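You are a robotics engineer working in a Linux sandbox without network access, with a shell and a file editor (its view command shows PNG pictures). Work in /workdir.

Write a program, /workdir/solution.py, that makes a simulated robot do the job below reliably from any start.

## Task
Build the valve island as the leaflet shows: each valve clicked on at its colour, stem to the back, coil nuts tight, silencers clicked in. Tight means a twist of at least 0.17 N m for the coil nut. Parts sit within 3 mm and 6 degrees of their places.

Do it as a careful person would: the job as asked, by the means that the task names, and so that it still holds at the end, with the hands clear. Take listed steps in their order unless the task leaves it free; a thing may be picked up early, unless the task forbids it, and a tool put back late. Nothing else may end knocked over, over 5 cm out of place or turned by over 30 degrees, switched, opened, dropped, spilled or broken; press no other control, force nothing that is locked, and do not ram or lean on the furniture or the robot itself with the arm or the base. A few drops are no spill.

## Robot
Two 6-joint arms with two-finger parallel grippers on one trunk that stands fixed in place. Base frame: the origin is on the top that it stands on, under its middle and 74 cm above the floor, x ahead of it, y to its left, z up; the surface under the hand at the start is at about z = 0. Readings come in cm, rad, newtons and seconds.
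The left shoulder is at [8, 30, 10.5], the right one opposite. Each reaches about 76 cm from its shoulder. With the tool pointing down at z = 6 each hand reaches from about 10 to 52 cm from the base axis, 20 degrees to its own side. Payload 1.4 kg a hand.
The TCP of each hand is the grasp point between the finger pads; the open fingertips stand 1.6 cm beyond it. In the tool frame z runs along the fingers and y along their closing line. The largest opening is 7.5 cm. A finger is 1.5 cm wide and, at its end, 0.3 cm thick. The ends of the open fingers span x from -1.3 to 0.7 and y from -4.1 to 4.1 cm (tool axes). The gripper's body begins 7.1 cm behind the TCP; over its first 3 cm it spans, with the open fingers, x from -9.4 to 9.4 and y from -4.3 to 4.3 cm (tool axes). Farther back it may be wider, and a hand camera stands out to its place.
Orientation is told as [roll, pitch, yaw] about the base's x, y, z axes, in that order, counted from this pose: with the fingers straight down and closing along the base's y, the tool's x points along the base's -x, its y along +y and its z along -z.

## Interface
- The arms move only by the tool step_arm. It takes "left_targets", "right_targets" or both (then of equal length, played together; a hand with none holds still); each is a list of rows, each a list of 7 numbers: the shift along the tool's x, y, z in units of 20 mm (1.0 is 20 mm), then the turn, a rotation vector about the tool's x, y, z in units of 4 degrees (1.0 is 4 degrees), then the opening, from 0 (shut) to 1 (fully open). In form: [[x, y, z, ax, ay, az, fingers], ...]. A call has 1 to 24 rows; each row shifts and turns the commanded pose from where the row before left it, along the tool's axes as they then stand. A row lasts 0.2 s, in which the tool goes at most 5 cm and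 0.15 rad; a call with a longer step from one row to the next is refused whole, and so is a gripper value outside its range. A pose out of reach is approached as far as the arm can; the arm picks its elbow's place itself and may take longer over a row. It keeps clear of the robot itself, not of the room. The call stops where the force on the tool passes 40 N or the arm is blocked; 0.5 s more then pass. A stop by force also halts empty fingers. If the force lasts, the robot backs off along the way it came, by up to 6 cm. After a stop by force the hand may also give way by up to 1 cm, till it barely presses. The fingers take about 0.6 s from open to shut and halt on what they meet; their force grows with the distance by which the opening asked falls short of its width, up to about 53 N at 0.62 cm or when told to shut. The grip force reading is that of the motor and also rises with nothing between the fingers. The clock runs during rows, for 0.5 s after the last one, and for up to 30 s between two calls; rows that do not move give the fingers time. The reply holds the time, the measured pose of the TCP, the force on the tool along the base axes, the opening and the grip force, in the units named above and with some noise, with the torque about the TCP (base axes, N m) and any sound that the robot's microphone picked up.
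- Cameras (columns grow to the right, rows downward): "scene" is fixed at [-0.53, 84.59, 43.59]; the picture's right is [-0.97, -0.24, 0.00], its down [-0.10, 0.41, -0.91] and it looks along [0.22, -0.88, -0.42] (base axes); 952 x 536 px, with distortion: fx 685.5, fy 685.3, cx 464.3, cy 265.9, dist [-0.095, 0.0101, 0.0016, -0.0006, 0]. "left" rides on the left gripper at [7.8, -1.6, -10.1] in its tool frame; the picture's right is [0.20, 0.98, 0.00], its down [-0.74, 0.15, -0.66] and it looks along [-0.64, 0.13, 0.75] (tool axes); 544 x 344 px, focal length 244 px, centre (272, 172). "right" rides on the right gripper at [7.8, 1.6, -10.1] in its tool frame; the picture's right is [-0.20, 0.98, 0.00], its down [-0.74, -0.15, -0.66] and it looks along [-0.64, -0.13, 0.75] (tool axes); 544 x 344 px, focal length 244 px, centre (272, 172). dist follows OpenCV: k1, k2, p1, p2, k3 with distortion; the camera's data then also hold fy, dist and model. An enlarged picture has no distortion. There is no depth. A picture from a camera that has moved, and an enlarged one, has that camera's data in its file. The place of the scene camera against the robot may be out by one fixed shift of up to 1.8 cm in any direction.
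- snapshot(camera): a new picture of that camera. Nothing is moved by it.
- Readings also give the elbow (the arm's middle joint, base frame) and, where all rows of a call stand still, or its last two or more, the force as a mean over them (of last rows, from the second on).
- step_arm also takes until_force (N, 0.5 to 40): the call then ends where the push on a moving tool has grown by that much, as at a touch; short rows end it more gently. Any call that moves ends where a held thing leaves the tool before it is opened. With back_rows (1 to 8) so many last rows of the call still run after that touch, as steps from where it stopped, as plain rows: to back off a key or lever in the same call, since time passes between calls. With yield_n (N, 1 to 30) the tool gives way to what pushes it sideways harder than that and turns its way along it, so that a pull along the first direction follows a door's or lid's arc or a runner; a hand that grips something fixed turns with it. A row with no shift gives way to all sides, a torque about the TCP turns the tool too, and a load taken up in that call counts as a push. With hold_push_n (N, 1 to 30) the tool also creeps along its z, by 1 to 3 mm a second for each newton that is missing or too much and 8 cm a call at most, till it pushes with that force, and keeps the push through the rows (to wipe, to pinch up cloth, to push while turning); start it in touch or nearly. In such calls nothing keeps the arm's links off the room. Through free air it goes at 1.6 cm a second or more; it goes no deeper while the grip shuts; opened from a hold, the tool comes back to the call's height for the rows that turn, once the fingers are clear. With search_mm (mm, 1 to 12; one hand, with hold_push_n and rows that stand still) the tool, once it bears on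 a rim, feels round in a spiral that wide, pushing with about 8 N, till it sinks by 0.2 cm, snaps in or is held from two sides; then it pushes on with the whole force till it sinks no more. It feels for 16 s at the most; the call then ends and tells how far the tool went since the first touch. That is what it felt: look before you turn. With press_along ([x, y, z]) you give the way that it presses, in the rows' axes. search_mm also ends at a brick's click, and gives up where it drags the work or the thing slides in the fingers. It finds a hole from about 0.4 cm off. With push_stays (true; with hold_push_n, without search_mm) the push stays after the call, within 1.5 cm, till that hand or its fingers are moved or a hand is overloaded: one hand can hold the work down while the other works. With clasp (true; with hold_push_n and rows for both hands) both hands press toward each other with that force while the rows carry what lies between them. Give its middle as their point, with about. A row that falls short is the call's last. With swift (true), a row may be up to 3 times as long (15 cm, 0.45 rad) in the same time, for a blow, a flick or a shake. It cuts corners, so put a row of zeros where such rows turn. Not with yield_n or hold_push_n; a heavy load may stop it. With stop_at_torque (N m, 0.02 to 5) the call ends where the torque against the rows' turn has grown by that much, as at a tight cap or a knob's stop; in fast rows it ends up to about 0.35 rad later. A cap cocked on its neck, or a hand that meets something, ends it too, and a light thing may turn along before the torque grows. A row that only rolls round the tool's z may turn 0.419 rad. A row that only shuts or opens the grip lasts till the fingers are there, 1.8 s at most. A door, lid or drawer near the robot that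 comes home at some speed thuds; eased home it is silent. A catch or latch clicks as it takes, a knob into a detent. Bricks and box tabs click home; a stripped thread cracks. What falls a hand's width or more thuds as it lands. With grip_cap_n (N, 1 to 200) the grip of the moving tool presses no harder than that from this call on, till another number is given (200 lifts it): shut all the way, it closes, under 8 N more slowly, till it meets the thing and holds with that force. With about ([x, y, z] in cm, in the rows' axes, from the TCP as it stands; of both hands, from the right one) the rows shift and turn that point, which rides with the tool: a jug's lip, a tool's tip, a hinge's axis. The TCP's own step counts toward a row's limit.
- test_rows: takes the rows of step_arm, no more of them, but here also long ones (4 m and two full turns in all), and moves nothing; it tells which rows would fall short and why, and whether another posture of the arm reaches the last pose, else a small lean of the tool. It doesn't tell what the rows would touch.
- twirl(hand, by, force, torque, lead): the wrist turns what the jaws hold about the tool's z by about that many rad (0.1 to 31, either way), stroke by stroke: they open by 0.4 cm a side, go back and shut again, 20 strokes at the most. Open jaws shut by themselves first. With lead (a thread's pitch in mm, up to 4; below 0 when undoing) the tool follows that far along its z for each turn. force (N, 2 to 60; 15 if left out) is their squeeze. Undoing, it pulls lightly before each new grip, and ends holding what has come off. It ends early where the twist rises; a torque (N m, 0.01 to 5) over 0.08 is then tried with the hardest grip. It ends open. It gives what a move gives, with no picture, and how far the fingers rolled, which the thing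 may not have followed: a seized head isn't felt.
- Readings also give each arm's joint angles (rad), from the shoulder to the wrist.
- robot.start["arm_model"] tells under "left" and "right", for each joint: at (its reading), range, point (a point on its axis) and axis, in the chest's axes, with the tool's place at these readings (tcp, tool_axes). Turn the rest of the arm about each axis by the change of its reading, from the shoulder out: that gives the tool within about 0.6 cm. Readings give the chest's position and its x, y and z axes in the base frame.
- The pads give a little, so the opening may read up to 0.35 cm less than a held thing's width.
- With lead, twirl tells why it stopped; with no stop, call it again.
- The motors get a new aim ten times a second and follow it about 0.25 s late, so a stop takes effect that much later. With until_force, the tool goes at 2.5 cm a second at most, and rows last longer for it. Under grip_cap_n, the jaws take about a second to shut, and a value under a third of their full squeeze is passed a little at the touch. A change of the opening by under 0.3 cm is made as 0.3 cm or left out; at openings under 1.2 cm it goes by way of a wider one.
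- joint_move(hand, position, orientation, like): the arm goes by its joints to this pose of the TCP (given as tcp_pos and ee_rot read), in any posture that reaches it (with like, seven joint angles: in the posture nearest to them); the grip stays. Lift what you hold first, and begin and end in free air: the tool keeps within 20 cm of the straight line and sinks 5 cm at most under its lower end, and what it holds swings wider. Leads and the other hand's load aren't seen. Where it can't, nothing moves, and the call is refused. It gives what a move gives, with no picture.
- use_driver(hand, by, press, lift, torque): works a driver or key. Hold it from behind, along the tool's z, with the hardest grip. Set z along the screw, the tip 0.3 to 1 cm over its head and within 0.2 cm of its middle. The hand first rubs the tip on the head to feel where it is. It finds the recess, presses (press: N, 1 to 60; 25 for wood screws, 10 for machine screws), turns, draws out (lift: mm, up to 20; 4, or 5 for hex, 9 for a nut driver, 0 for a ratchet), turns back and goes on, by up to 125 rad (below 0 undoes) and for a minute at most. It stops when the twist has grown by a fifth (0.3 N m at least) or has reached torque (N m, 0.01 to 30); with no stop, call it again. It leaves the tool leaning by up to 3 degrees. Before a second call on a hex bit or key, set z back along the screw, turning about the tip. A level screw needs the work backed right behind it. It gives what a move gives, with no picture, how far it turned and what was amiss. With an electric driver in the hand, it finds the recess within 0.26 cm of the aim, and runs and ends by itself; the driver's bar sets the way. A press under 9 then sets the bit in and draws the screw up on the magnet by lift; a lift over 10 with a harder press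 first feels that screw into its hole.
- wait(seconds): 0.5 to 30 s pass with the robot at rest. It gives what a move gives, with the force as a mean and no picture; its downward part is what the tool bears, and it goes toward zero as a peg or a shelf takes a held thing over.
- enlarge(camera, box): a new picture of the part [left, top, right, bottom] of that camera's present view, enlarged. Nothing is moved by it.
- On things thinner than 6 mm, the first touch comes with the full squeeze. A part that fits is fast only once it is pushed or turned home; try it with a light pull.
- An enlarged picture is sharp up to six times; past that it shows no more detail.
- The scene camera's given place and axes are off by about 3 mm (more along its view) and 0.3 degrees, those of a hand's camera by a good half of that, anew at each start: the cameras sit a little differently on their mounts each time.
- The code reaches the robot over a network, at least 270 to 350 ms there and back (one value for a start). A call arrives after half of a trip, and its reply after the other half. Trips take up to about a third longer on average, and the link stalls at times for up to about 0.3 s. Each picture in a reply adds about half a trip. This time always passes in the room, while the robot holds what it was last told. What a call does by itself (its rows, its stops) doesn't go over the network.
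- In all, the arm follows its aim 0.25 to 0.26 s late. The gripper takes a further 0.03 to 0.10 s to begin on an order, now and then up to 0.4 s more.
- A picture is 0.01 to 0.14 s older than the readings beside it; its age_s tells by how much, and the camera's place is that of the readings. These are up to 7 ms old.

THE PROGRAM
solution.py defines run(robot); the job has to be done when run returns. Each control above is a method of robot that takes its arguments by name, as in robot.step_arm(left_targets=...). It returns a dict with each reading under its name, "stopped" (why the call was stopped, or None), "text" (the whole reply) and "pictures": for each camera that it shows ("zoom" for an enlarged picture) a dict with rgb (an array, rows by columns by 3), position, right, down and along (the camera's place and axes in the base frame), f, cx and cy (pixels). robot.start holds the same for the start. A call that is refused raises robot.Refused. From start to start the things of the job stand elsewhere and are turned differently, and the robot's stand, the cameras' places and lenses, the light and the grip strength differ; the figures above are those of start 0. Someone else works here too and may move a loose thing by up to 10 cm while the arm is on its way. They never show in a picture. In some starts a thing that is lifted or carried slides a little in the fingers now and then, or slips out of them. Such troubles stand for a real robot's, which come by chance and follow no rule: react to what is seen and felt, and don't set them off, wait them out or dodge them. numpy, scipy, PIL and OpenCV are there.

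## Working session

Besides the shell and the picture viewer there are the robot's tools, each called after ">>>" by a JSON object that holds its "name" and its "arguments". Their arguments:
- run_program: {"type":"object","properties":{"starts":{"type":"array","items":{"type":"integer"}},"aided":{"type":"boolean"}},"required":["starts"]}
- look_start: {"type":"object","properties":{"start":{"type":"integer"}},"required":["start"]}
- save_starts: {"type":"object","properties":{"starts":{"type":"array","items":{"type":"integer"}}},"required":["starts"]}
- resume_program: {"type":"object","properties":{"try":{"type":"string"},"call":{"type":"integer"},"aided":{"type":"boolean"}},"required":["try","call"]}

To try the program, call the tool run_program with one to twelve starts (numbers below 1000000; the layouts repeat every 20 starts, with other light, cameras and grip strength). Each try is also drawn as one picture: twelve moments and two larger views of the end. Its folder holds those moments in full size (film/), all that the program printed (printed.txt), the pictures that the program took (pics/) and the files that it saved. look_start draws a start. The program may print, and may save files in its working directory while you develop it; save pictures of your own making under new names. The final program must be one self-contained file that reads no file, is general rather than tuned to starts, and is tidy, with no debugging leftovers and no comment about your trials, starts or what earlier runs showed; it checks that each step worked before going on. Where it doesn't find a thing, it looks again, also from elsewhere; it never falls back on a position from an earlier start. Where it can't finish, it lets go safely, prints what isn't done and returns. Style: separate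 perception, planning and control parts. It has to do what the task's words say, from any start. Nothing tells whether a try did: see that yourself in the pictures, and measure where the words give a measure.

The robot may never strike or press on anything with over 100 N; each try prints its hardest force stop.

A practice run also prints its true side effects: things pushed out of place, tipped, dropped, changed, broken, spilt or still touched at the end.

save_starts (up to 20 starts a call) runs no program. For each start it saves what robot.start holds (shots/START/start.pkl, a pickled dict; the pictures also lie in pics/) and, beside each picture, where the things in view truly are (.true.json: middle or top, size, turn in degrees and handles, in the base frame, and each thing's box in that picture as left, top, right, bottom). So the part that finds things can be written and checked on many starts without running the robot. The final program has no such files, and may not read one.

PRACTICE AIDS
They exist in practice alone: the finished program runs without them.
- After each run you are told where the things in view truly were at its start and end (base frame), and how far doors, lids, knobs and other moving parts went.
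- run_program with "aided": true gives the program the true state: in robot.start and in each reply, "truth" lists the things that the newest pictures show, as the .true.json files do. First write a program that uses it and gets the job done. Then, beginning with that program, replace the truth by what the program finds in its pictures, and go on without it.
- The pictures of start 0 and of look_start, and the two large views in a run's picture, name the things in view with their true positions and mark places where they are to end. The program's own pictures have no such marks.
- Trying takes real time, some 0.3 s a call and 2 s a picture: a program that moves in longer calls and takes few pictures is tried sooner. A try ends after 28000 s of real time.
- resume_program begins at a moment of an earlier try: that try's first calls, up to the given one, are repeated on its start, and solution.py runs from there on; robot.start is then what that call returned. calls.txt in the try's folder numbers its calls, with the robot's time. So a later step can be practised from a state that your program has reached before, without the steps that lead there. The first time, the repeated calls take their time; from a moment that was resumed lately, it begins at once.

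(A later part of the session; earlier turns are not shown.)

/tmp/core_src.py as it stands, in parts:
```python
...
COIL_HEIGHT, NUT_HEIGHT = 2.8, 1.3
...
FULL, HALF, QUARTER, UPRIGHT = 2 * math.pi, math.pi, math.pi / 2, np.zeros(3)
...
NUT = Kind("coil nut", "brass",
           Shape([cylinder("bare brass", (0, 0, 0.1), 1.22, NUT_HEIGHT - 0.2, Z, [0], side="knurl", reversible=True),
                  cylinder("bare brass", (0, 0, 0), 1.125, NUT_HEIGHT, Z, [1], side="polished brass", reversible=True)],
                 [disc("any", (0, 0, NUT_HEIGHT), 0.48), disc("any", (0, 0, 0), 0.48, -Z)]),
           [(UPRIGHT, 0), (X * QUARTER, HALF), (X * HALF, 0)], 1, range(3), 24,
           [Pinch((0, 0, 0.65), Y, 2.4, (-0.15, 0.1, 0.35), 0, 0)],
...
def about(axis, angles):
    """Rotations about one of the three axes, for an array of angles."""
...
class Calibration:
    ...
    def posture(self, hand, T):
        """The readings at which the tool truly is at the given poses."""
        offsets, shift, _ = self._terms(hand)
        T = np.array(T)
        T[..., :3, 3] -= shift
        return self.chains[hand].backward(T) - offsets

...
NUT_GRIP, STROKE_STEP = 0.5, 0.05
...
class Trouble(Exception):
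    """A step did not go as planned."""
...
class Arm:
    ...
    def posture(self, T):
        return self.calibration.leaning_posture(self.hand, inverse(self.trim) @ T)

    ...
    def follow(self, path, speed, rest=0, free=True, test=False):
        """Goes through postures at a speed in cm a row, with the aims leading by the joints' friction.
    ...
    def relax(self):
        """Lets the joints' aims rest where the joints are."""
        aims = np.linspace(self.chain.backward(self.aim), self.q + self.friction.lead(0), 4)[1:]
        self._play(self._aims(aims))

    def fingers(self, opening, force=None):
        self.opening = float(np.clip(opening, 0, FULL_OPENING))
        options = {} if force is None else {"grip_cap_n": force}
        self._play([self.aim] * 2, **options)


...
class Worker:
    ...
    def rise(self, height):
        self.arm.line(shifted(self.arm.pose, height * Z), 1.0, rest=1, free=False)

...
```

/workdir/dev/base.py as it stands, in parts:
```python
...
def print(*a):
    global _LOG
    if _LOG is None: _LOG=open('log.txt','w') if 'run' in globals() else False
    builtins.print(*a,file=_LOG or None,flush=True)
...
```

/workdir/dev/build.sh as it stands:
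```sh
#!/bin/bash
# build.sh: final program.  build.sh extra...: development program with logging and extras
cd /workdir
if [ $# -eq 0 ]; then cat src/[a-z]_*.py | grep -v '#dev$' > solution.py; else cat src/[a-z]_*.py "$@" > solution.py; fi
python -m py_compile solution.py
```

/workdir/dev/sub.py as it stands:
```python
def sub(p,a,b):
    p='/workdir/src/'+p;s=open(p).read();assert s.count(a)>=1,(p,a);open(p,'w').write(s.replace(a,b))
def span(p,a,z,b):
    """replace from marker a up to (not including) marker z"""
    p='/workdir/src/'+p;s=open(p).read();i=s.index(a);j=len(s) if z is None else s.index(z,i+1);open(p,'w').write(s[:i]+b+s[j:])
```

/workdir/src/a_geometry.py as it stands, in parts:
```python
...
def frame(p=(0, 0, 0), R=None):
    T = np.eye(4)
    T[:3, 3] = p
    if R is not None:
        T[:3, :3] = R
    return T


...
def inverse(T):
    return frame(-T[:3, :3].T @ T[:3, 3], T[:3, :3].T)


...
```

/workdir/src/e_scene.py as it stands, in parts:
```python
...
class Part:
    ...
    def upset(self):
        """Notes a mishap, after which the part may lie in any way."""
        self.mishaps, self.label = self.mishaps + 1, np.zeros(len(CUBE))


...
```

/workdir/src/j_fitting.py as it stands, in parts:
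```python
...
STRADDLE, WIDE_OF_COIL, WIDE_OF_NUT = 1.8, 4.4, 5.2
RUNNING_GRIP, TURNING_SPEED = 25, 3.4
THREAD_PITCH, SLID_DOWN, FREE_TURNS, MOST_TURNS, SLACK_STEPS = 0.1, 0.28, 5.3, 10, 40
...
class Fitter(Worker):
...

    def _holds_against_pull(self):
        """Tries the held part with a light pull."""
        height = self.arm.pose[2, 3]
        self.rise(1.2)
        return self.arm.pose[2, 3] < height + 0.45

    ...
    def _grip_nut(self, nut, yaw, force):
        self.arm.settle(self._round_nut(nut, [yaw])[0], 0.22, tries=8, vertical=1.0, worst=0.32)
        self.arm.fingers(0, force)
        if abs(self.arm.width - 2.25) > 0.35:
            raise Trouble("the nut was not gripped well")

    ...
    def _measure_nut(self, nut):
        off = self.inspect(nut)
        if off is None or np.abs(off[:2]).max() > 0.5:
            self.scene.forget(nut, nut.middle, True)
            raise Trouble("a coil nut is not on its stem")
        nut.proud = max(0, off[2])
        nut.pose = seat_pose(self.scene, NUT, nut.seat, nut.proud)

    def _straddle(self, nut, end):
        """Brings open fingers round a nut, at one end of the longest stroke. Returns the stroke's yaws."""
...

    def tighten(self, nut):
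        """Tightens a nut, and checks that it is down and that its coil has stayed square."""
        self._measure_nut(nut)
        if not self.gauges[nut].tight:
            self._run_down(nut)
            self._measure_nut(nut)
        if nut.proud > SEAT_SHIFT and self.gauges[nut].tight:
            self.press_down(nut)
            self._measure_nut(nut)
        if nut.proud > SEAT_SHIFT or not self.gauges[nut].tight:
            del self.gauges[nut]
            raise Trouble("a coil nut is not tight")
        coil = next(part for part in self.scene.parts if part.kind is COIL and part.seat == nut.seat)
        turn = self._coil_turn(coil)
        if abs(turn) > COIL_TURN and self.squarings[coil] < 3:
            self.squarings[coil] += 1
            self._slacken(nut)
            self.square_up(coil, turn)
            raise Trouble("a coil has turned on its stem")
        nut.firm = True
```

```bash
cd /workdir; diff /tmp/src_060/j_fitting.py src/j_fitting.py; grep -n "NUT_GRIP\b" -r src | head -3; cat src/h_control.py | sed -n 1,215p; cat dev/rb.sh; grep -n "STATE" runs/063_start109/log.txt | head -20
```

```text
12c12
< THREAD_PITCH, FREE_TURNS, MOST_TURNS, SLACK_STEPS = 0.1, 5.3, 10, 40
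---
> THREAD_PITCH, SLID_DOWN, FREE_TURNS, MOST_TURNS, SLACK_STEPS = 0.1, 0.28, 5.3, 10, 40
256,257c256,257
<         nut.turns = len(tools) * STROKE_STEP / FULL
<         if np.linalg.norm(off[:2]) < 0.6 and off[2] < NUT.seat.caught or self._holds_against_pull():
---
>         nut.turns, centred = len(tools) * STROKE_STEP / FULL, np.linalg.norm(off[:2]) < 0.6
>         if centred and SLID_DOWN < off[2] < NUT.seat.caught or self._holds_against_pull():
259c259,264
<         arm.follow(arm.posture(frame(Z) @ tools[::-1]), TURNING_SPEED, free=False)
---
>         arm.follow(arm.posture(frame(1.5 * Z) @ tools[::-1]), TURNING_SPEED, free=False)
>         if centred and off[2] <= SLID_DOWN:
>             nut.grip = nut.grip @ frame(NUT_HEIGHT * Z, about(0, HALF))
>             nut.pose = arm.pose @ nut.grip
>             nut.upset()
>             raise Trouble("a coil nut finds no thread, so it must be upside down")
src/g_planning.py:12:NUT_GRIP, STROKE_STEP = 0.5, 0.05
src/g_planning.py:424:        runs, count = ndimage.label(turnable(scene, hand, upright_tools(seat, NUT_GRIP, yaws)))
src/j_fitting.py:275:        return upright_tools(seat_pose(self.scene, NUT, nut.seat, max(0, nut.proud - 0.1)), NUT_GRIP + lift, yaws)


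# ======================================================================================
# Control: moving an arm whose joints are soft and have friction
# ======================================================================================

LET_GO = 1.5
ROW_UNITS, ROW_GRAIN = np.repeat([2.0, 4 * DEG], 3), 0.005


class Trouble(Exception):
    """A step did not go as planned."""


class Barred(Trouble):
    """A move was not begun, as there is no room for it."""


class Friction:
    """How far each joint's aim leads it at rest: a bias, plus a band in the direction that it last moved."""

    BANDS = np.array([0.005, 0.016, 0.017, 0.018, 0.011, 0.013])

    def __init__(self):
        self.state = np.c_[np.zeros(6), self.BANDS]
        self.covariance = np.array([np.diag([0.3 * b, 0.3 * b]) ** 2 for b in self.BANDS])

    def lead(self, sides):
        return self.state[:, 0] + sides * self.state[:, 1]

    def side(self, lead):
        return np.clip((lead - self.state[:, 0]) / self.state[:, 1], -1, 1)

    def learn(self, lead, sides, sliding, travel):
        for j, band in enumerate(self.BANDS):
            change = min(travel, 0.5) + 0.01
            P = self.covariance[j] + change * np.diag([0.4 * band, 0.2 * band]) ** 2
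            row = np.array([1, sides[j]])
            miss = lead[j] - row @ self.state[j]
            if abs(sides[j]) == 1 and (sliding[j] or miss * sides[j] > 0):
                gain = P @ row / (row @ P @ row + 0.0007 ** 2)
                self.state[j] += gain * miss
                P = P - np.outer(gain, row @ P)
            self.state[j] = np.clip(self.state[j], (-3 * band, 0.4 * band), (3 * band, 2 * band))
            self.covariance[j] = P


class Arm:
    """One arm. Postures are readings of the joints; poses are true poses, as far as they are known."""

    def __init__(self, robot, hand, calibration):
        self.robot, self.hand, self.calibration = robot, hand, calibration
        self.chain, self.friction = calibration.chains[hand], Friction()
        self.opening, self.clicked, self.in_step = FULL_OPENING, False, False
        self.aim, self.trim = read_pose(robot.start, hand), np.eye(4)
        self._read(robot.start)

    def _read(self, reply):
        self.reply = reply
        self.q = self.chain.backward(read_pose(reply, self.hand))
        self.width, self.twist = reply[self.hand + "_width"], reply[self.hand + "_torque"][2]
        self.clicked = self.clicked or "snap" in reply["text"] or "click" in reply["text"]

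    @property
    def pose(self):
        return self.trim @ self.calibration.tool(self.hand, self.q)

    def posture(self, T):
        return self.calibration.leaning_posture(self.hand, inverse(self.trim) @ T)

    def trim_by(self, shot):
        """Takes the tool's pose from a shot, for as long as the hand stays near."""
        self.trim = shot.tool @ inverse(self.calibration.tool(self.hand, shot.q))

    def _rows(self, aims, opening):
        """The rows from the commanded pose through others, rounded as the robot rounds them; and where they end."""
        aim, rows = self.aim, []
        for T in aims:
            row = np.rint(to_step(inverse(aim) @ T) / ROW_UNITS / ROW_GRAIN) * ROW_GRAIN
            aim = aim @ from_step(row * ROW_UNITS)
            rows.append([*row.tolist(), opening / FULL_OPENING])
        return {self.hand + "_targets": rows}, aim

    def _play(self, aims, **options):
        """Plays commanded poses, one row each."""
        for first in range(0, len(aims), 24):
            rows, end = self._rows(aims[first:first + 24], self.opening)
            reply = self.robot.step_arm(**rows, **options)
            self._read(reply)
            self.aim = end
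            if reply["stopped"] or "out of reach" in reply["text"]:
                self.aim, self.in_step = self.chain.forward(self.q), False
                if "would meet" in reply["text"]:
                    self.chain.barred.append(self.q)
                raise Trouble("the %s arm was stopped: %s" % (self.hand, reply["stopped"] or "out of reach"))

    def _test(self, aims):
        """Asks whether commanded poses keep clear of the robot, also once a grip is opened; notes any that does not."""
        aims = aims[::-1][::len(aims) // 24 + 1][::-1]
        rows, _ = self._rows(aims, self.opening or min(FULL_OPENING, self.width + LET_GO))
        short = re.search(r"row (\d+): the arm would meet", self.robot.test_rows(**rows)["text"])
        if short:
            self.chain.barred.append(self.chain.backward(aims[int(short[1]) - 1]))
            raise Barred("the %s arm would meet the robot" % self.hand)

    def get_in_step(self):
        """Makes the commanded pose known, as it is not at first or after a stop. The hand must be in free air."""
        if not self.in_step:
            hand, reply, aim = self.hand, self.reply, read_pose(self.reply, self.hand)
            try:
                self._read(self.robot.joint_move(hand=hand, position=reply[hand + "_tcp_pos"],
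                                                 orientation=reply[hand + "_ee_rot"],
                                                 like=reply[hand + "_joint angles"]))
            except self.robot.Refused:
                return
            self.aim, self.in_step = aim, True

    def _aims(self, postures):
        """Commanded poses for joint aims, with no step longer than a row may be."""
        aims, (low, high) = [self.aim], self.chain.limits.T
        for T in self.chain.forward(np.clip(postures, low + 0.003, high - 0.003)):
            distance, angle = separation(aims[-1], T)
            count = int(max(distance / 4.6, angle / 0.14)) + 1
            aims += [between(aims[-1], T, k / count) for k in range(1, count + 1)]
        return aims[1:]

    def follow(self, path, speed, rest=0, free=True, test=False):
        """Goes through postures at a speed in cm a row, with the aims leading by the joints' friction.

        Rest counts still rows at the end; free tells that the hand touches nothing; test has the way tried first.
        """
        start, lead = self.q, self.chain.backward(self.aim) - self.q
        path = eased(self.chain, np.vstack([start, path]), speed)
        sides, anchor, aims = 0.7 * self.friction.side(lead), start, []
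        for q in path:
            moving = np.abs(q - anchor) > 0.0006
            sides, anchor = np.where(moving, np.sign(q - anchor), sides), np.where(moving, q, anchor)
            aims.append(q + self.friction.lead(sides))
        aims = self._aims(np.array(aims))
        if test:
            self._test(aims)
        self._play(aims + aims[-1:] * rest)
        if free and self.in_step:
            travel = np.abs(np.diff(np.vstack([start, path]), axis=0)).sum(0)
            sliding = ((self.q - start) * sides > 0.001) | (travel > 0.1)
            self.friction.learn(self.chain.backward(self.aim) - self.q, sides, sliding, travel.max())

    def line(self, T, speed=1.5, **options):
        """Goes straight to a pose."""
        start = self.pose
        self.follow(self.posture([between(start, T, s) for s in np.linspace(0, 1, 7)[1:]]), speed, **options)

    def hop(self, shift):
        """Goes a short way in a single row, which can lead out of a posture that the robot does not allow."""
        aims = [shifted(self.aim, shift)] * 2
        self._test(aims)
        self._play(aims)

    def settle(self, T, within, tries, vertical=0.3, worst=0.45):
        """Works the tool to a pose that is near, in pulses that just overcome the joints' friction.

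        A miss in height counts by the share that vertical gives; one beyond the worst is trouble.
        """
        friction = copy.deepcopy(self.friction)
        for pulses_left in range(tries, -1, -1):
            start, error, way = self.q, self.posture(T) - self.q, T[:3, 3] - self.pose[:3, 3]
            miss = np.linalg.norm(way * (1, 1, vertical))
            if not pulses_left or miss < within and np.abs(error[3:]).max() < 0.012:
                break
            slope = self.chain.slope(start, np.zeros(3))
            error[3:] *= np.abs(error[3:]) > 0.008
            error[:3] = np.linalg.solve(slope[:3].T, way - error[3:] @ slope[3:])
            error[:3] *= np.abs(error[:3]) * np.linalg.norm(slope[:3], axis=1) > 0.02
            sides = np.sign(error)
            pulse = [0.7 * error + self.friction.lead(sides)] * 3 + [error + self.friction.lead(0)]
            aims = self._aims(start + np.array(pulse))
            self._play(aims)
            self.friction.learn(self.chain.backward(aims[-2]) - self.q, sides, (self.q - start) * sides > 0.001, 0.03)
        if miss > within: log("    unsettled", way, tries, self.q)  #dev
        if np.linalg.norm(way) > 0.3:
            self.friction = friction
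        if miss > worst:
            self.friction, self.in_step = Friction(), False
            raise Trouble("the %s hand does not get to its place" % self.hand)

    def press(self, T, force, point):
        """Aims at a pose, and beyond it so far that a point of the tool presses with a force."""
        q = self.posture(T)
        push = self.chain.wind_up(q, force, point)
        aim = q + push + self.friction.lead(np.clip(push / 0.005, -1, 1))
        aims = self._aims(np.linspace(self.chain.backward(self.aim), aim, 5)[1:])
        self._play(aims + aims[-1:])

    def relax(self):
        """Lets the joints' aims rest where the joints are."""
        aims = np.linspace(self.chain.backward(self.aim), self.q + self.friction.lead(0), 4)[1:]
        self._play(self._aims(aims))

    def fingers(self, opening, force=None):
        self.opening = float(np.clip(opening, 0, FULL_OPENING))
        options = {} if force is None else {"grip_cap_n": force}
        self._play([self.aim] * 2, **options)


def eased(chain, path, speed):
    """Postures along a path, one a row, that start and end gently."""
    share = np.linspace(0, len(path) - 1, 8 * len(path))
    fine = np.array([np.interp(share, np.arange(len(path)), column) for column in path.T]).T
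    steps = np.maximum(np.linalg.norm(np.diff(chain.forward(fine)[:, :3, 3], axis=0), axis=1),
                       25 * np.linalg.norm(np.diff(fine, axis=0), axis=1))
    along = np.r_[0, np.cumsum(steps + 1e-9)]
    count = int(along[-1] / speed) + min(4, 1 + int(2 * along[-1] / speed))
    pace = np.minimum(np.minimum(np.arange(count) + 1.5, count - np.arange(count)), 4)
    marks = np.cumsum(pace) / pace.sum() * along[-1]
    return np.array([np.interp(marks, along, column) for column in fine.T]).T
#!/bin/bash
# rb.sh run state extra.py : build a resuming program
cd /workdir;d=$(ls -d runs/$1*|head -1)
python - $d/state_$2.pkl <<'P' > /tmp/state.py
import sys,zlib,base64,pickle
b=open(sys.argv[1],'rb').read();print('import zlib,base64\nSTATE_DATA=zlib.decompress(base64.b64decode(%r))'%base64.b64encode(zlib.compress(b)));print(sys.argv[1],'call',pickle.loads(b)['calls'],file=sys.stderr)
P
dev/build.sh dev/logp.py /tmp/state.py dev/$3
16:[239 c87 p25] STATE t87
44:[428 c176 p38] STATE survey
60:[508 c224 p45] STATE p1
69:[555 c253 p50] STATE p2
78:[604 c281 p55] STATE p3
102:[737 c354 p66] STATE p4
119:[843 c408 p74] STATE p5
123:[853 c412 p75] STATE t412
148:[1022 c500 p87] STATE p6
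157:[1067 c527 p92] STATE p7
167:[1121 c559 p97] STATE p8
177:[1194 c597 p102] STATE p9
265:[1745 c778 p110] STATE t778
382:[2288 c966 p113] STATE t966
499:[2826 c1152 p116] STATE t1152
616:[3366 c1339 p119] STATE t1339
733:[3902 c1524 p122] STATE t1524
850:[4442 c1710 p125] STATE t1710
967:[4983 c1898 p128] STATE t1898
1084:[5520 c2084 p131] STATE t2084
```

```bash
cd /workdir/dev; cat > ed.py <<'E'
from sub import *
span('j_fitting.py','        nut.turns, centred = len(tools)','    def _holds_against_pull','''        nut.turns = len(tools) * STROKE_STEP / FULL
        if np.linalg.norm(off[:2]) < 0.6 and off[2] < NUT.seat.caught or self._holds_against_pull():
            return True
        arm.follow(arm.posture(frame(Z) @ tools[::-1]), TURNING_SPEED, free=False)
        return False

''')
sub('j_fitting.py','''    def tighten(self, nut):
        """Tightens a nut, and checks that it is down and that its coil has stayed square."""
        self._measure_nut(nut)
        if not self.gauges[nut].tight:
''','''    def _try_thread(self, nut):
        """Pulls lightly at a nut. One that comes off has met no thread, so it is upside down, and it stays held."""
        self._grip_nut(nut, self._straddle(nut, 0)[0], RUNNING_GRIP)
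        arm = self.arm
        grip = inverse(arm.pose) @ nut.pose @ frame(NUT_HEIGHT * Z, about(0, HALF))
        if not self._holds_against_pull():
            nut.grip, nut.width, nut.pose, nut.seat, self.held = grip, arm.width, arm.pose @ grip, None, nut
            nut.upset()
            self.rise(1.5)
            raise Trouble("a coil nut is upside down")
        arm.relax()
        arm.fingers(WIDE_OF_NUT)
        self.rise(2.5)

    def tighten(self, nut):
        """Tightens a nut, and checks that it is down and that its coil has stayed square."""
        self._measure_nut(nut)
        if not self.gauges[nut].tight:
            if nut.proud < SLID_DOWN and not 1 < nut.turns < MOST_TURNS:
                self._try_thread(nut)
''')
E
python ed.py; cd ..; dev/build.sh dev/logp.py dev/e22.py; sed -n '/def _start_thread/,/def _round_nut/p;/def _try_thread/,$p' src/j_fitting.py
```

```text
    def _start_thread(self, y):
        """Gives the held nut a first stroke, leaning on it lightly. Tells whether it then sits on its stem."""
        arm, nut = self.arm, self.held
        tools = plan_first_stroke(self.scene, arm.hand, y, self._goal(y, self._height(y)))
        arm.relax()
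        arm.fingers(0, RUNNING_GRIP)
        arm.follow(arm.posture(frame(-0.25 * Z) @ tools), TURNING_SPEED, free=False)
        self._see_held_at(y)
        off = (inverse(seat_pose(self.scene, NUT, y)) @ arm.pose @ nut.grip)[:3, 3]
        log("  started", len(tools), off, truth_of(nut, arm.pose @ nut.grip))  #dev
        nut.turns = len(tools) * STROKE_STEP / FULL
        if np.linalg.norm(off[:2]) < 0.6 and off[2] < NUT.seat.caught or self._holds_against_pull():
            return True
        arm.follow(arm.posture(frame(Z) @ tools[::-1]), TURNING_SPEED, free=False)
        return False

    def _holds_against_pull(self):
        """Tries the held part with a light pull."""
        height = self.arm.pose[2, 3]
        self.rise(1.2)
        return self.arm.pose[2, 3] < height + 0.45

    def _round_nut(self, nut, yaws, lift=0.0):
    def _try_thread(self, nut):
        """Pulls lightly at a nut. One that comes off has met no thread, so it is upside down, and it stays held."""
        self._grip_nut(nut, self._straddle(nut, 0)[0], RUNNING_GRIP)
        arm = self.arm
        grip = inverse(arm.pose) @ nut.pose @ frame(NUT_HEIGHT * Z, about(0, HALF))
        if not self._holds_against_pull():
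            nut.grip, nut.width, nut.pose, nut.seat, self.held = grip, arm.width, arm.pose @ grip, None, nut
            nut.upset()
            self.rise(1.5)
            raise Trouble("a coil nut is upside down")
        arm.relax()
        arm.fingers(WIDE_OF_NUT)
        self.rise(2.5)

    def tighten(self, nut):
        """Tightens a nut, and checks that it is down and that its coil has stayed square."""
        self._measure_nut(nut)
        if not self.gauges[nut].tight:
            if nut.proud < SLID_DOWN and not 1 < nut.turns < MOST_TURNS:
                self._try_thread(nut)
            self._run_down(nut)
            self._measure_nut(nut)
        if nut.proud > SEAT_SHIFT and self.gauges[nut].tight:
            self.press_down(nut)
            self._measure_nut(nut)
        if nut.proud > SEAT_SHIFT or not self.gauges[nut].tight:
            del self.gauges[nut]
            raise Trouble("a coil nut is not tight")
        coil = next(part for part in self.scene.parts if part.kind is COIL and part.seat == nut.seat)
        turn = self._coil_turn(coil)
        if abs(turn) > COIL_TURN and self.squarings[coil] < 3:
            self.squarings[coil] += 1
            self._slacken(nut)
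            self.square_up(coil, turn)
            raise Trouble("a coil has turned on its stem")
        nut.firm = True
```

>>> {"name": "run_program", "arguments": {"starts": [102,109,112,104,107,115], "aided": true}}

```text
start 102: the program ran to its end; ended at 3014 s after 1364 calls; force stops 0; side effects: none; picture: runs/064_start102/film.png
truly, at the start (base frame, cm): black gasket middle [48.2, 23.8, 1.6], turned -90.0 degrees; solenoid coil middle [25.2, -6.9, 1.4], turned -29.0 degrees; black gasket middle [48.2, 17.8, 1.6], turned -90.0 degrees; solenoid coil middle [35.1, -9.3, 1.4], turned 121.0 degrees; black gasket middle [48.2, 11.8, 1.6], turned -90.0 degrees; solenoid coil middle [36.9, -2.4, 1.4], turned -87.0 degrees; red valve middle [37.6, 11.9, 3.4], turned -87.0 degrees; coil nut middle [32.7, 36.0, 0.7], turned -151.0 degrees; yellow valve middle [39.2, 26.3, 3.4], turned -90.0 degrees; coil nut middle [19.6, 20.4, 0.7], turned 33.0 degrees; blue valve middle [41.6, 19.6, 1.6], turned 62.0 degrees; coil nut middle [28.5, 31.4, 0.7], turned -95.0 degrees; silencer middle [37.6, 3.4, 0.9], turned -90.0 degrees; silencer middle [43.8, 1.6, 0.9], turned -120.0 degrees; air filter leaflet middle [52.6, -39.0, 13.3], turned -90.0 degrees; bowl guard middle [25.7, -37.0, 7.7], turned -90.0 degrees
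truly, at the end (base frame, cm): black gasket middle [29.2, 12.8, 2.8], turned -90.0 degrees; solenoid coil middle [30.2, 12.8, 7.4], turned -91.0 degrees; black gasket middle [29.2, 7.0, 2.8], turned -90.0 degrees; solenoid coil middle [30.2, 7.0, 7.4], turned -91.0 degrees; black gasket middle [29.2, 18.6, 2.8], turned -90.0 degrees; solenoid coil middle [30.2, 18.6, 7.4], turned -91.0 degrees; red valve middle [29.2, 18.6, 6.4], turned -91.0 degrees; coil nut middle [30.2, 7.0, 9.5], turned -179.0 degrees; yellow valve middle [29.2, 12.8, 6.4], turned -90.0 degrees; coil nut middle [30.2, 18.6, 9.5], turned -33.0 degrees; blue valve middle [29.2, 7.0, 6.4], turned -91.0 degrees; coil nut middle [30.2, 12.8, 9.5], turned -174.0 degrees; silencer middle [29.2, 2.0, 3.7], turned -39.0 degrees; silencer middle [29.2, 23.6, 3.7], turned 50.0 degrees; baffle nut middle [25.7, -37.0, 9.4], turned -90.0 degrees; filter bowl middle [25.7, -37.0, 8.2], turned -90.0 degrees
flipping done
Setback: the gasket does not go on
Setback: the gasket cannot be mounted from its grip
Setback: a coil nut is upside down
Setback: the coil nut has moved
Setback: a coil nut is upside down
The valve island is built.

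start 109: the program ran to its end; ended at 2809 s after 1277 calls; force stops 0; side effects: none; picture: runs/064_start109/film.png
truly, at the start (base frame, cm): black gasket middle [48.2, 8.8, 1.6], turned -90.0 degrees; black gasket middle [48.2, 2.8, 1.6], turned -90.0 degrees; solenoid coil middle [23.2, -22.2, 1.4], turned -114.0 degrees; black gasket middle [48.2, -3.2, 1.6], turned -90.0 degrees; solenoid coil middle [28.8, -21.6, 1.4], turned -100.0 degrees; red valve middle [40.6, -5.2, 1.6], turned 167.0 degrees; yellow valve middle [38.4, 13.8, 1.6], turned 97.0 degrees; coil nut middle [24.3, 23.6, 0.7], turned -73.0 degrees; blue valve middle [41.5, 3.9, 1.6], turned -55.0 degrees; coil nut middle [40.1, 27.5, 0.7], turned -48.0 degrees; silencer middle [48.2, -9.2, 2.9], turned -90.0 degrees; silencer middle [43.5, -14.8, 0.9], turned -130.0 degrees; valve ball middle [43.7, 36.0, 2.1], turned -90.0 degrees; valve ball middle [43.7, 40.4, 2.1], turned -90.0 degrees; red gasket middle [43.7, 45.4, 1.6], turned -90.0 degrees; new element middle [25.7, -39.0, 1.7], turned -90.0 degrees
truly, at the end (base frame, cm): black gasket middle [29.2, -2.2, 2.8], turned -91.0 degrees; solenoid coil middle [30.2, 3.7, 7.4], turned -91.0 degrees; black gasket middle [29.2, 3.6, 2.8], turned -91.0 degrees; solenoid coil middle [30.2, -2.3, 7.4], turned -91.0 degrees; black gasket middle [29.2, -8.0, 2.8], turned -90.0 degrees; solenoid coil middle [30.2, -8.1, 7.4], turned -91.0 degrees; red valve middle [29.2, 3.6, 6.4], turned -91.0 degrees; coil nut middle [30.2, -8.0, 9.5], turned -105.0 degrees; yellow valve middle [29.2, -2.2, 6.4], turned -91.0 degrees; coil nut middle [30.2, 3.6, 9.5], turned 66.0 degrees; blue valve middle [29.2, -8.0, 6.4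], turned -91.0 degrees; coil nut middle [30.2, -2.2, 9.5], turned 20.0 degrees; silencer middle [29.2, -13.0, 3.7], turned -40.0 degrees; silencer middle [29.2, 8.6, 3.7], turned 171.0 degrees; baffle nut middle [25.7, -52.0, 9.4], turned -90.0 degrees; filter bowl middle [25.7, -52.0, 8.2], turned -90.0 degrees
Setback: the left arm was stopped: stopped in row 24 (left hand): the held thing left the tool; the commanded pose is now the measured one
Setback: the left arm was stopped: stopped in row 9 (left hand): the held thing left the tool; the commanded pose is now the measured one
flipping done
Setback: the coil has swung in the fingers
Setback: a coil nut is upside down
Setback: the coil nut is not where it was
Setback: the right arm was stopped: stopped in row 6 (right hand): the held thing left the tool; the commanded pose is now the measured one
Setback: a coil nut is upside down
The valve island is built.

start 112: the program ran to its end; ended at 2769 s after 1282 calls; force stops 0; side effects: none; picture: runs/064_start112/film.png
truly, at the start (base frame, cm): black gasket middle [48.2, 8.8, 1.6], turned -90.0 degrees; solenoid coil middle [13.7, -13.8, 1.4], turned 102.0 degrees; black gasket middle [48.2, 2.8, 1.6], turned -90.0 degrees; solenoid coil middle [38.4, -16.2, 1.4], turned -39.0 degrees; black gasket middle [48.3, -3.1, 1.6], turned -92.0 degrees; solenoid coil middle [31.9, -21.5, 1.4], turned -108.0 degrees; red valve middle [37.2, -7.8, 1.6], turned -144.0 degrees; yellow valve middle [34.5, 13.2, 3.4], turned -71.0 degrees; coil nut middle [35.7, 21.0, 0.7], turned -80.0 degrees; blue valve middle [38.3, 2.3, 1.6], turned 50.0 degrees; coil nut middle [45.3, 18.5, 0.7], turned -14.0 degrees; silencer middle [48.2, -9.2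, 2.9], turned -90.0 degrees; silencer middle [48.2, -14.2, 2.9], turned -90.0 degrees; valve ball middle [43.7, 36.0, 2.1], turned -90.0 degrees; valve ball middle [43.7, 40.4, 2.1], turned -90.0 degrees; red gasket middle [43.7, 45.4, 1.6], turned -90.0 degrees
truly, at the end (base frame, cm): black gasket middle [29.2, 3.6, 2.8], turned -91.0 degrees; solenoid coil middle [30.2, 3.7, 7.4], turned -90.0 degrees; black gasket middle [29.2, -2.2, 2.8], turned -90.0 degrees; solenoid coil middle [30.2, -2.2, 7.4], turned -90.0 degrees; black gasket middle [29.2, -8.0, 2.8], turned -90.0 degrees; solenoid coil middle [30.2, -8.1, 7.4], turned -91.0 degrees; red valve middle [29.2, 3.7, 6.4], turned -91.0 degrees; coil nut middle [30.2, -2.2, 9.4], turned -1.0 degrees; yellow valve middle [29.2, -2.2, 6.4], turned -91.0 degrees; coil nut middle [30.2, 3.7, 9.5], turned -150.0 degrees; blue valve middle [29.2, -8.0, 6.4], turned -91.0 degrees; coil nut middle [30.2, -8.0, 9.5], turned 104.0 degrees; silencer middle [29.2, 8.6, 3.7], turned -60.0 degrees; silencer middle [29.2, -13.0, 3.7], turned -31.0 degrees; filter bowl middle [25.7, -52.0, 8.2], turned -90.0 degrees; bowl guard middle [25.7, -52.0, 7.7], turned -90.0 degrees
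Setback: the coil nut has moved
Setback: the coil nut has moved
flipping done
Setback: a coil nut is upside down
Setback: a coil nut is upside down
Setback: the left arm would meet the robot
Setback: the left arm would meet the robot
The valve island is built.

start 104: the program ran to its end; ended at 2547 s after 1169 calls; force stops 0; side effects: none; picture: runs/064_start104/film.png
truly, at the start (base frame, cm): black gasket middle [48.2, 8.8, 1.6], turned -90.0 degrees; solenoid coil middle [20.8, -19.3, 1.4], turned -161.0 degrees; black gasket middle [48.2, 2.8, 1.6], turned -90.0 degrees; solenoid coil middle [32.8, -20.3, 1.4], turned 30.0 degrees; black gasket middle [48.2, -3.2, 1.6], turned -90.0 degrees; solenoid coil middle [42.1, -26.4, 1.4], turned 125.0 degrees; red valve middle [38.4, -4.1, 1.6], turned -153.0 degrees; coil nut middle [34.0, 13.5, 0.7], turned -25.0 degrees; yellow valve middle [40.3, 11.3, 3.4], turned -63.0 degrees; coil nut middle [28.4, 18.7, 0.7], turned -129.0 degrees; blue valve middle [38.9, 4.5, 3.4], turned -88.0 degrees; coil nut middle [43.9, 28.0, 0.7], turned 165.0 degrees; silencer middle [48.2, -9.2, 2.9], turned -90.0 degrees; silencer middle [49.1, -22.2, 0.9], turned 90.0 degrees; valve ball middle [43.7, 36.0, 2.1], turned -90.0 degrees; valve ball middle [43.7, 40.4, 2.1], turned -90.0 degrees
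truly, at the end (base frame, cm): black gasket middle [29.2, 3.6, 2.8], turned -90.0 degrees; solenoid coil middle [30.2, -8.0, 7.4], turned -91.0 degrees; black gasket middle [29.2, -2.2, 2.8], turned -90.0 degrees; solenoid coil middle [30.2, -2.3, 7.4], turned -90.0 degrees; black gasket middle [29.2, -8.0, 2.8], turned -90.0 degrees; solenoid coil middle [30.2, 3.5, 7.4], turned -90.0 degrees; red valve middle [29.2, 3.6, 6.4], turned -91.0 degrees; coil nut middle [30.2, -2.2, 9.4], turned 143.0 degrees; yellow valve middle [29.2, -2.2, 6.4], turned -91.0 degrees; coil nut middle [30.2, -8.0, 9.4], turned 19.0 degrees; blue valve middle [29.2, -8.0, 6.4], turned -91.0 degrees; coil nut middle [30.2, 3.6, 9.4], turned 153.0 degrees; silencer middle [29.2, -13.0, 3.7], turned 109.0 degrees; silencer middle [29.2, 8.6, 3.7], turned 31.0 degrees; baffle nut middle [25.7, -52.0, 9.4], turned -90.0 degrees; filter bowl middle [25.7, -52.0, 8.2], turned -90.0 degrees
Setback: the left arm was stopped: stopped in row 12 (left hand): the held thing left the tool; the commanded pose is now the measured one
Setback: the coil nut is not where it was
Setback: the left arm was stopped: stopped in row 4 (left hand): the held thing left the tool; the commanded pose is now the measured one
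flipping done
Setback: the gasket cannot be mounted from its grip
Setback: a coil nut is upside down
The valve island is built.

start 107: the program ran to its end; ended at 2597 s after 1165 calls; force stops 0; side effects: none; picture: runs/064_start107/film.png
truly, at the start (base frame, cm): black gasket middle [48.3, 8.4, 1.6], turned -91.0 degrees; solenoid coil middle [16.4, -15.6, 1.4], turned 117.0 degrees; black gasket middle [48.2, 2.8, 1.6], turned -90.0 degrees; black gasket middle [48.2, -3.2, 1.6], turned -90.0 degrees; solenoid coil middle [37.8, -15.8, 1.4], turned 174.0 degrees; red valve middle [38.5, -8.4, 3.4], turned -86.0 degrees; coil nut middle [23.0, 15.9, 0.7], turned 156.0 degrees; yellow valve middle [40.2, 8.0, 1.6], turned -103.0 degrees; coil nut middle [30.0, 18.3, 0.7], turned -36.0 degrees; blue valve middle [37.9, -0.9, 1.6], turned 166.0 degrees; coil nut middle [35.3, 20.2, 0.7], turned -52.0 degrees; silencer middle [42.2, -10.8, 0.9], turned 178.0 degrees; silencer middle [36.5, -23.8, 0.9], turned -10.0 degrees; valve ball middle [43.7, 36.0, 2.1], turned -90.0 degrees; valve ball middle [43.7, 40.4, 2.1], turned -90.0 degrees; red gasket middle [43.7, 45.4, 1.6], turned -90.0 degrees
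truly, at the end (base frame, cm): black gasket middle [29.2, -2.2, 2.8], turned -90.0 degrees; solenoid coil middle [30.2, 3.6, 7.4], turned -91.0 degrees; black gasket middle [29.2, 3.6, 2.8], turned -91.0 degrees; solenoid coil middle [30.2, -8.0, 7.4], turned -91.0 degrees; black gasket middle [29.2, -8.0, 2.8], turned -90.0 degrees; solenoid coil middle [30.2, -2.2, 7.4], turned -91.0 degrees; red valve middle [29.2, 3.6, 6.4], turned -91.0 degrees; coil nut middle [30.2, 3.6, 9.5], turned 138.0 degrees; yellow valve middle [29.2, -2.2, 6.4], turned -91.0 degrees; coil nut middle [30.2, -8.0, 9.5], turned 93.0 degrees; blue valve middle [29.2, -8.0, 6.4], turned -91.0 degrees; coil nut middle [30.2, -2.2, 9.4], turned -117.0 degrees; silencer middle [29.2, 8.6, 3.7], turned -85.0 degrees; silencer middle [29.2, -13.0, 3.7], turned -93.0 degrees; baffle nut middle [25.7, -52.0, 9.4], turned -90.0 degrees; filter bowl middle [25.7, -52.0, 8.2], turned -90.0 degrees
Setback: the coil nut is not where it was
flipping done
Setback: a coil nut is upside down
Setback: the coil nut has moved
The valve island is built.

start 115: the program ran to its end; ended at 2792 s after 1288 calls; force stops 0; side effects: none; picture: runs/064_start115/film.png
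truly, at the start (base frame, cm): black gasket middle [48.2, 18.8, 1.6], turned -90.0 degrees; solenoid coil middle [37.1, -0.4, 1.4], turned 12.0 degrees; black gasket middle [48.2, 12.8, 1.6], turned -90.0 degrees; solenoid coil middle [22.9, -7.1, 1.4], turned 79.0 degrees; black gasket middle [48.2, 6.8, 1.6], turned -90.0 degrees; solenoid coil middle [42.6, -4.2, 1.4], turned 165.0 degrees; red valve middle [37.8, 4.7, 3.4], turned -89.0 degrees; coil nut middle [25.6, 36.6, 0.7], turned 89.0 degrees; yellow valve middle [40.8, 25.9, 3.4], turned -103.0 degrees; coil nut middle [30.9, 31.2, 0.7], turned 59.0 degrees; blue valve middle [37.4, 15.9, 1.6], turned -85.0 degrees; coil nut middle [51.8, 36.3, 0.7], turned -156.0 degrees; silencer middle [48.2, 0.8, 2.9], turned -90.0 degrees; silencer middle [48.2, -4.2, 2.9], turned -90.0 degrees; new element middle [25.7, -29.0, 1.7], turned -90.0 degrees; air filter leaflet middle [52.6, -44.0, 13.3], turned -90.0 degrees
truly, at the end (base frame, cm): black gasket middle [29.2, 7.8, 2.8], turned -90.0 degrees; solenoid coil middle [30.2, 13.6, 7.4], turned -91.0 degrees; black gasket middle [29.2, 13.6, 2.8], turned -90.0 degrees; solenoid coil middle [30.2, 7.8, 7.4], turned -91.0 degrees; black gasket middle [29.2, 2.0, 2.8], turned -91.0 degrees; solenoid coil middle [30.2, 1.9, 7.4], turned -91.0 degrees; red valve middle [29.2, 13.6, 6.4], turned -91.0 degrees; coil nut middle [30.2, 7.8, 9.4], turned -162.0 degrees; yellow valve middle [29.2, 7.8, 6.4], turned -91.0 degrees; coil nut middle [30.2, 2.0, 9.4], turned 89.0 degrees; blue valve middle [29.2, 2.0, 6.4], turned -91.0 degrees; coil nut middle [30.2, 13.6, 9.4], turned 161.0 degrees; silencer middle [29.2, 18.6, 3.7], turned 100.0 degrees; silencer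 middle [29.2, -3.0, 3.7], turned 89.0 degrees; baffle nut middle [25.7, -42.0, 9.4], turned -90.0 degrees; filter bowl middle [25.7, -42.0, 8.2], turned -90.0 degrees
flipping done
Setback: a coil nut is upside down
Setback: the coil nut is not where it was
Setback: a coil nut is upside down
Setback: the coil nut is not where it was
Setback: a coil nut is upside down
Setback: the left arm was stopped: stopped in row 24 (left hand): the held thing left the tool; the commanded pose is now the measured one
The valve island is built.
```

```bash
cd /workdir; grep -h -B4 "TROUBLE a coil nut is upside" runs/064_*/log.txt | grep "off seat" | cut -c1-170; grep -h -A1 " started " runs/064_*/log.txt | grep "off seat" | grep -c "tilt [0-9] "; dev/build.sh; awk 'length>120{print FILENAME": "FNR}' solution.py; grep -n "#dev\|log(\|DEV\b\|truth\|show(\|keep(" solution.py | head; python - <<'E'
import ast,re,collections
s=open('/workdir/solution.py').read();t=ast.parse(s)
names=collections.Counter(re.findall(r'[A-Za-z_][A-Za-z_0-9]*',s))
defs=[]
for n in ast.walk(t):
    if isinstance(n,(ast.FunctionDef,ast.ClassDef)): defs.append(n.name)
for n in t.body:
    if isinstance(n,ast.Assign):
        for x in ast.walk(n):
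            if isinstance(x,ast.Name) and isinstance(x.ctx,ast.Store): defs.append(x.id)
    if isinstance(n,(ast.Import,ast.ImportFrom)):
        defs+=[(a.asname or a.name) for a in n.names]
print([d for d in defs if names[d]<2], len(s.split('\n')))
import builtins
stored={x.id for x in ast.walk(t) if isinstance(x,ast.Name) and isinstance(x.ctx,ast.Store)}|set(defs)|{a.arg for x in ast.walk(t) if isinstance(x,ast.arguments) for a in x.args+x.kwonlyargs+[y for y in (x.vararg,x.kwarg) if y]}|set(dir(builtins))|{h.name for h in ast.walk(t) if isinstance(h,ast.ExceptHandler)}
print({x.id for x in ast.walk(t) if isinstance(x,ast.Name)}-stored)
E
sed -n 1,30p solution.py; grep -n -i "trial\|earlier run\|start 0\|open(" solution.py
```

```text
[1342 c697 p126]   off seat coil nut q 0.82 0.82 share 1.00 [-0.   -0.01  0.17 -0.24  0.94  0.  ] 
[1837 c891 p147]   off seat coil nut q 0.80 0.82 share 1.00 [ 0.01 -0.02  0.14 -0.3   1.08 -0.  ] 
[1165 c621 p113]   off seat coil nut q 0.78 0.80 share 1.00 [ 0.05 -0.    0.17 -0.71  0.2  -0.01] TRUTH [30.3, -8.1, 9.5] yaw -5.0 tilt 180 err [-0.06  0.04  0.12]
[1149 c601 p108]   off seat coil nut q 0.60 0.62 share 1.00 [ 0.02 -0.03 -0.02 -1.1   0.8   0.04] TRUTH [30.2, -8.0, 9.5] yaw -141.0 tilt 180 err [ 0.14  0.11 -0.07]
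[1048 c542 p93]   off seat coil nut q 0.76 0.80 share 1.00 [ 0.05  0.    0.08 -0.64  0.91  0.02] TRUTH [30.2, -8.0, 9.5] yaw 37.0 tilt 180 err [ 0.05 -0.05  0.03]
[2082 c971 p145]   off seat coil nut q 0.81 0.82 share 1.00 [ 0.07  0.02  0.09 -0.77  0.42 -0.01] TRUTH [30.2, -8.0, 9.5] yaw -85.0 tilt 180 err [ 0.11 -0.09  0.04]
[1156 c620 p108]   off seat coil nut q 0.82 0.83 share 1.00 [ 0.04 -0.01  0.13 -0.31 -0.56 -0.05] 
[1270 c677 p117]   off seat coil nut q 0.81 0.82 share 1.00 [ 0.05 -0.    0.1  -0.25 -0.35  0.01] TRUTH [30.2, -8.0, 9.5] yaw 9.0 tilt 180 err [ 0.08 -0.11  0.05]
[1117 c590 p104]   off seat coil nut q 0.86 0.86 share 1.00 [ 0.04 -0.05  0.19 -0.54  0.66 -0.  ] TRUTH [30.2, 13.6, 9.5] yaw -51.0 tilt 180 err [ 0.1  -0.02  0.14]
[1589 c776 p128]   off seat coil nut q 0.83 0.84 share 1.00 [-0.04  0.06  0.15 -0.81 -0.96 -0.03] 
[1707 c835 p139]   off seat coil nut q 0.78 0.73 share 1.00 [ 0.03 -0.05  0.07 -0.24  0.92 -0.01] 
14
532:        red, green, blue = np.log(pixels + 1).T
['run'] 2985
set()
"""Builds the valve island: gaskets, valves, coils, coil nuts and silencers, in the leaflet's order.

The file has these parts: geometry, models of the things, perception, the arms' kinematics,
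planning, control and the job itself. Lengths are in cm, angles in rad; a pose is a 4 x 4 matrix.
"""
import collections
import contextlib
import copy
import functools
import itertools
import math
import re

import cv2
import numpy as np
from scipy import ndimage
from scipy.spatial import ConvexHull

# ======================================================================================
# Geometry
# ======================================================================================

X, Y, Z = np.eye(3)
CROSS = np.vstack([np.eye(3), -np.eye(3)])
DEG = math.pi / 180
SHINY = {"metal": ("mirror", "deck"), "black plastic": ("black", "sheen"),
         "bare brass": ("tinged brass", "polished brass")}


def unit(v):
```

```bash
cd /workdir; sed -i 's/= 0.1, 0.28, 5.3, 10, 40/= 0.1, 0.32, 5.3, 10, 40/' src/j_fitting.py; dev/build.sh; grep -n "SLID_DOWN" solution.py; cp solution.py dev/final_065.py; rm -rf /tmp/src_065; cp -r src /tmp/src_065
```

```text
2506:THREAD_PITCH, SLID_DOWN, FREE_TURNS, MOST_TURNS, SLACK_STEPS = 0.1, 0.32, 5.3, 10, 40
2857:            if nut.proud < SLID_DOWN and not 1 < nut.turns < MOST_TURNS:
```

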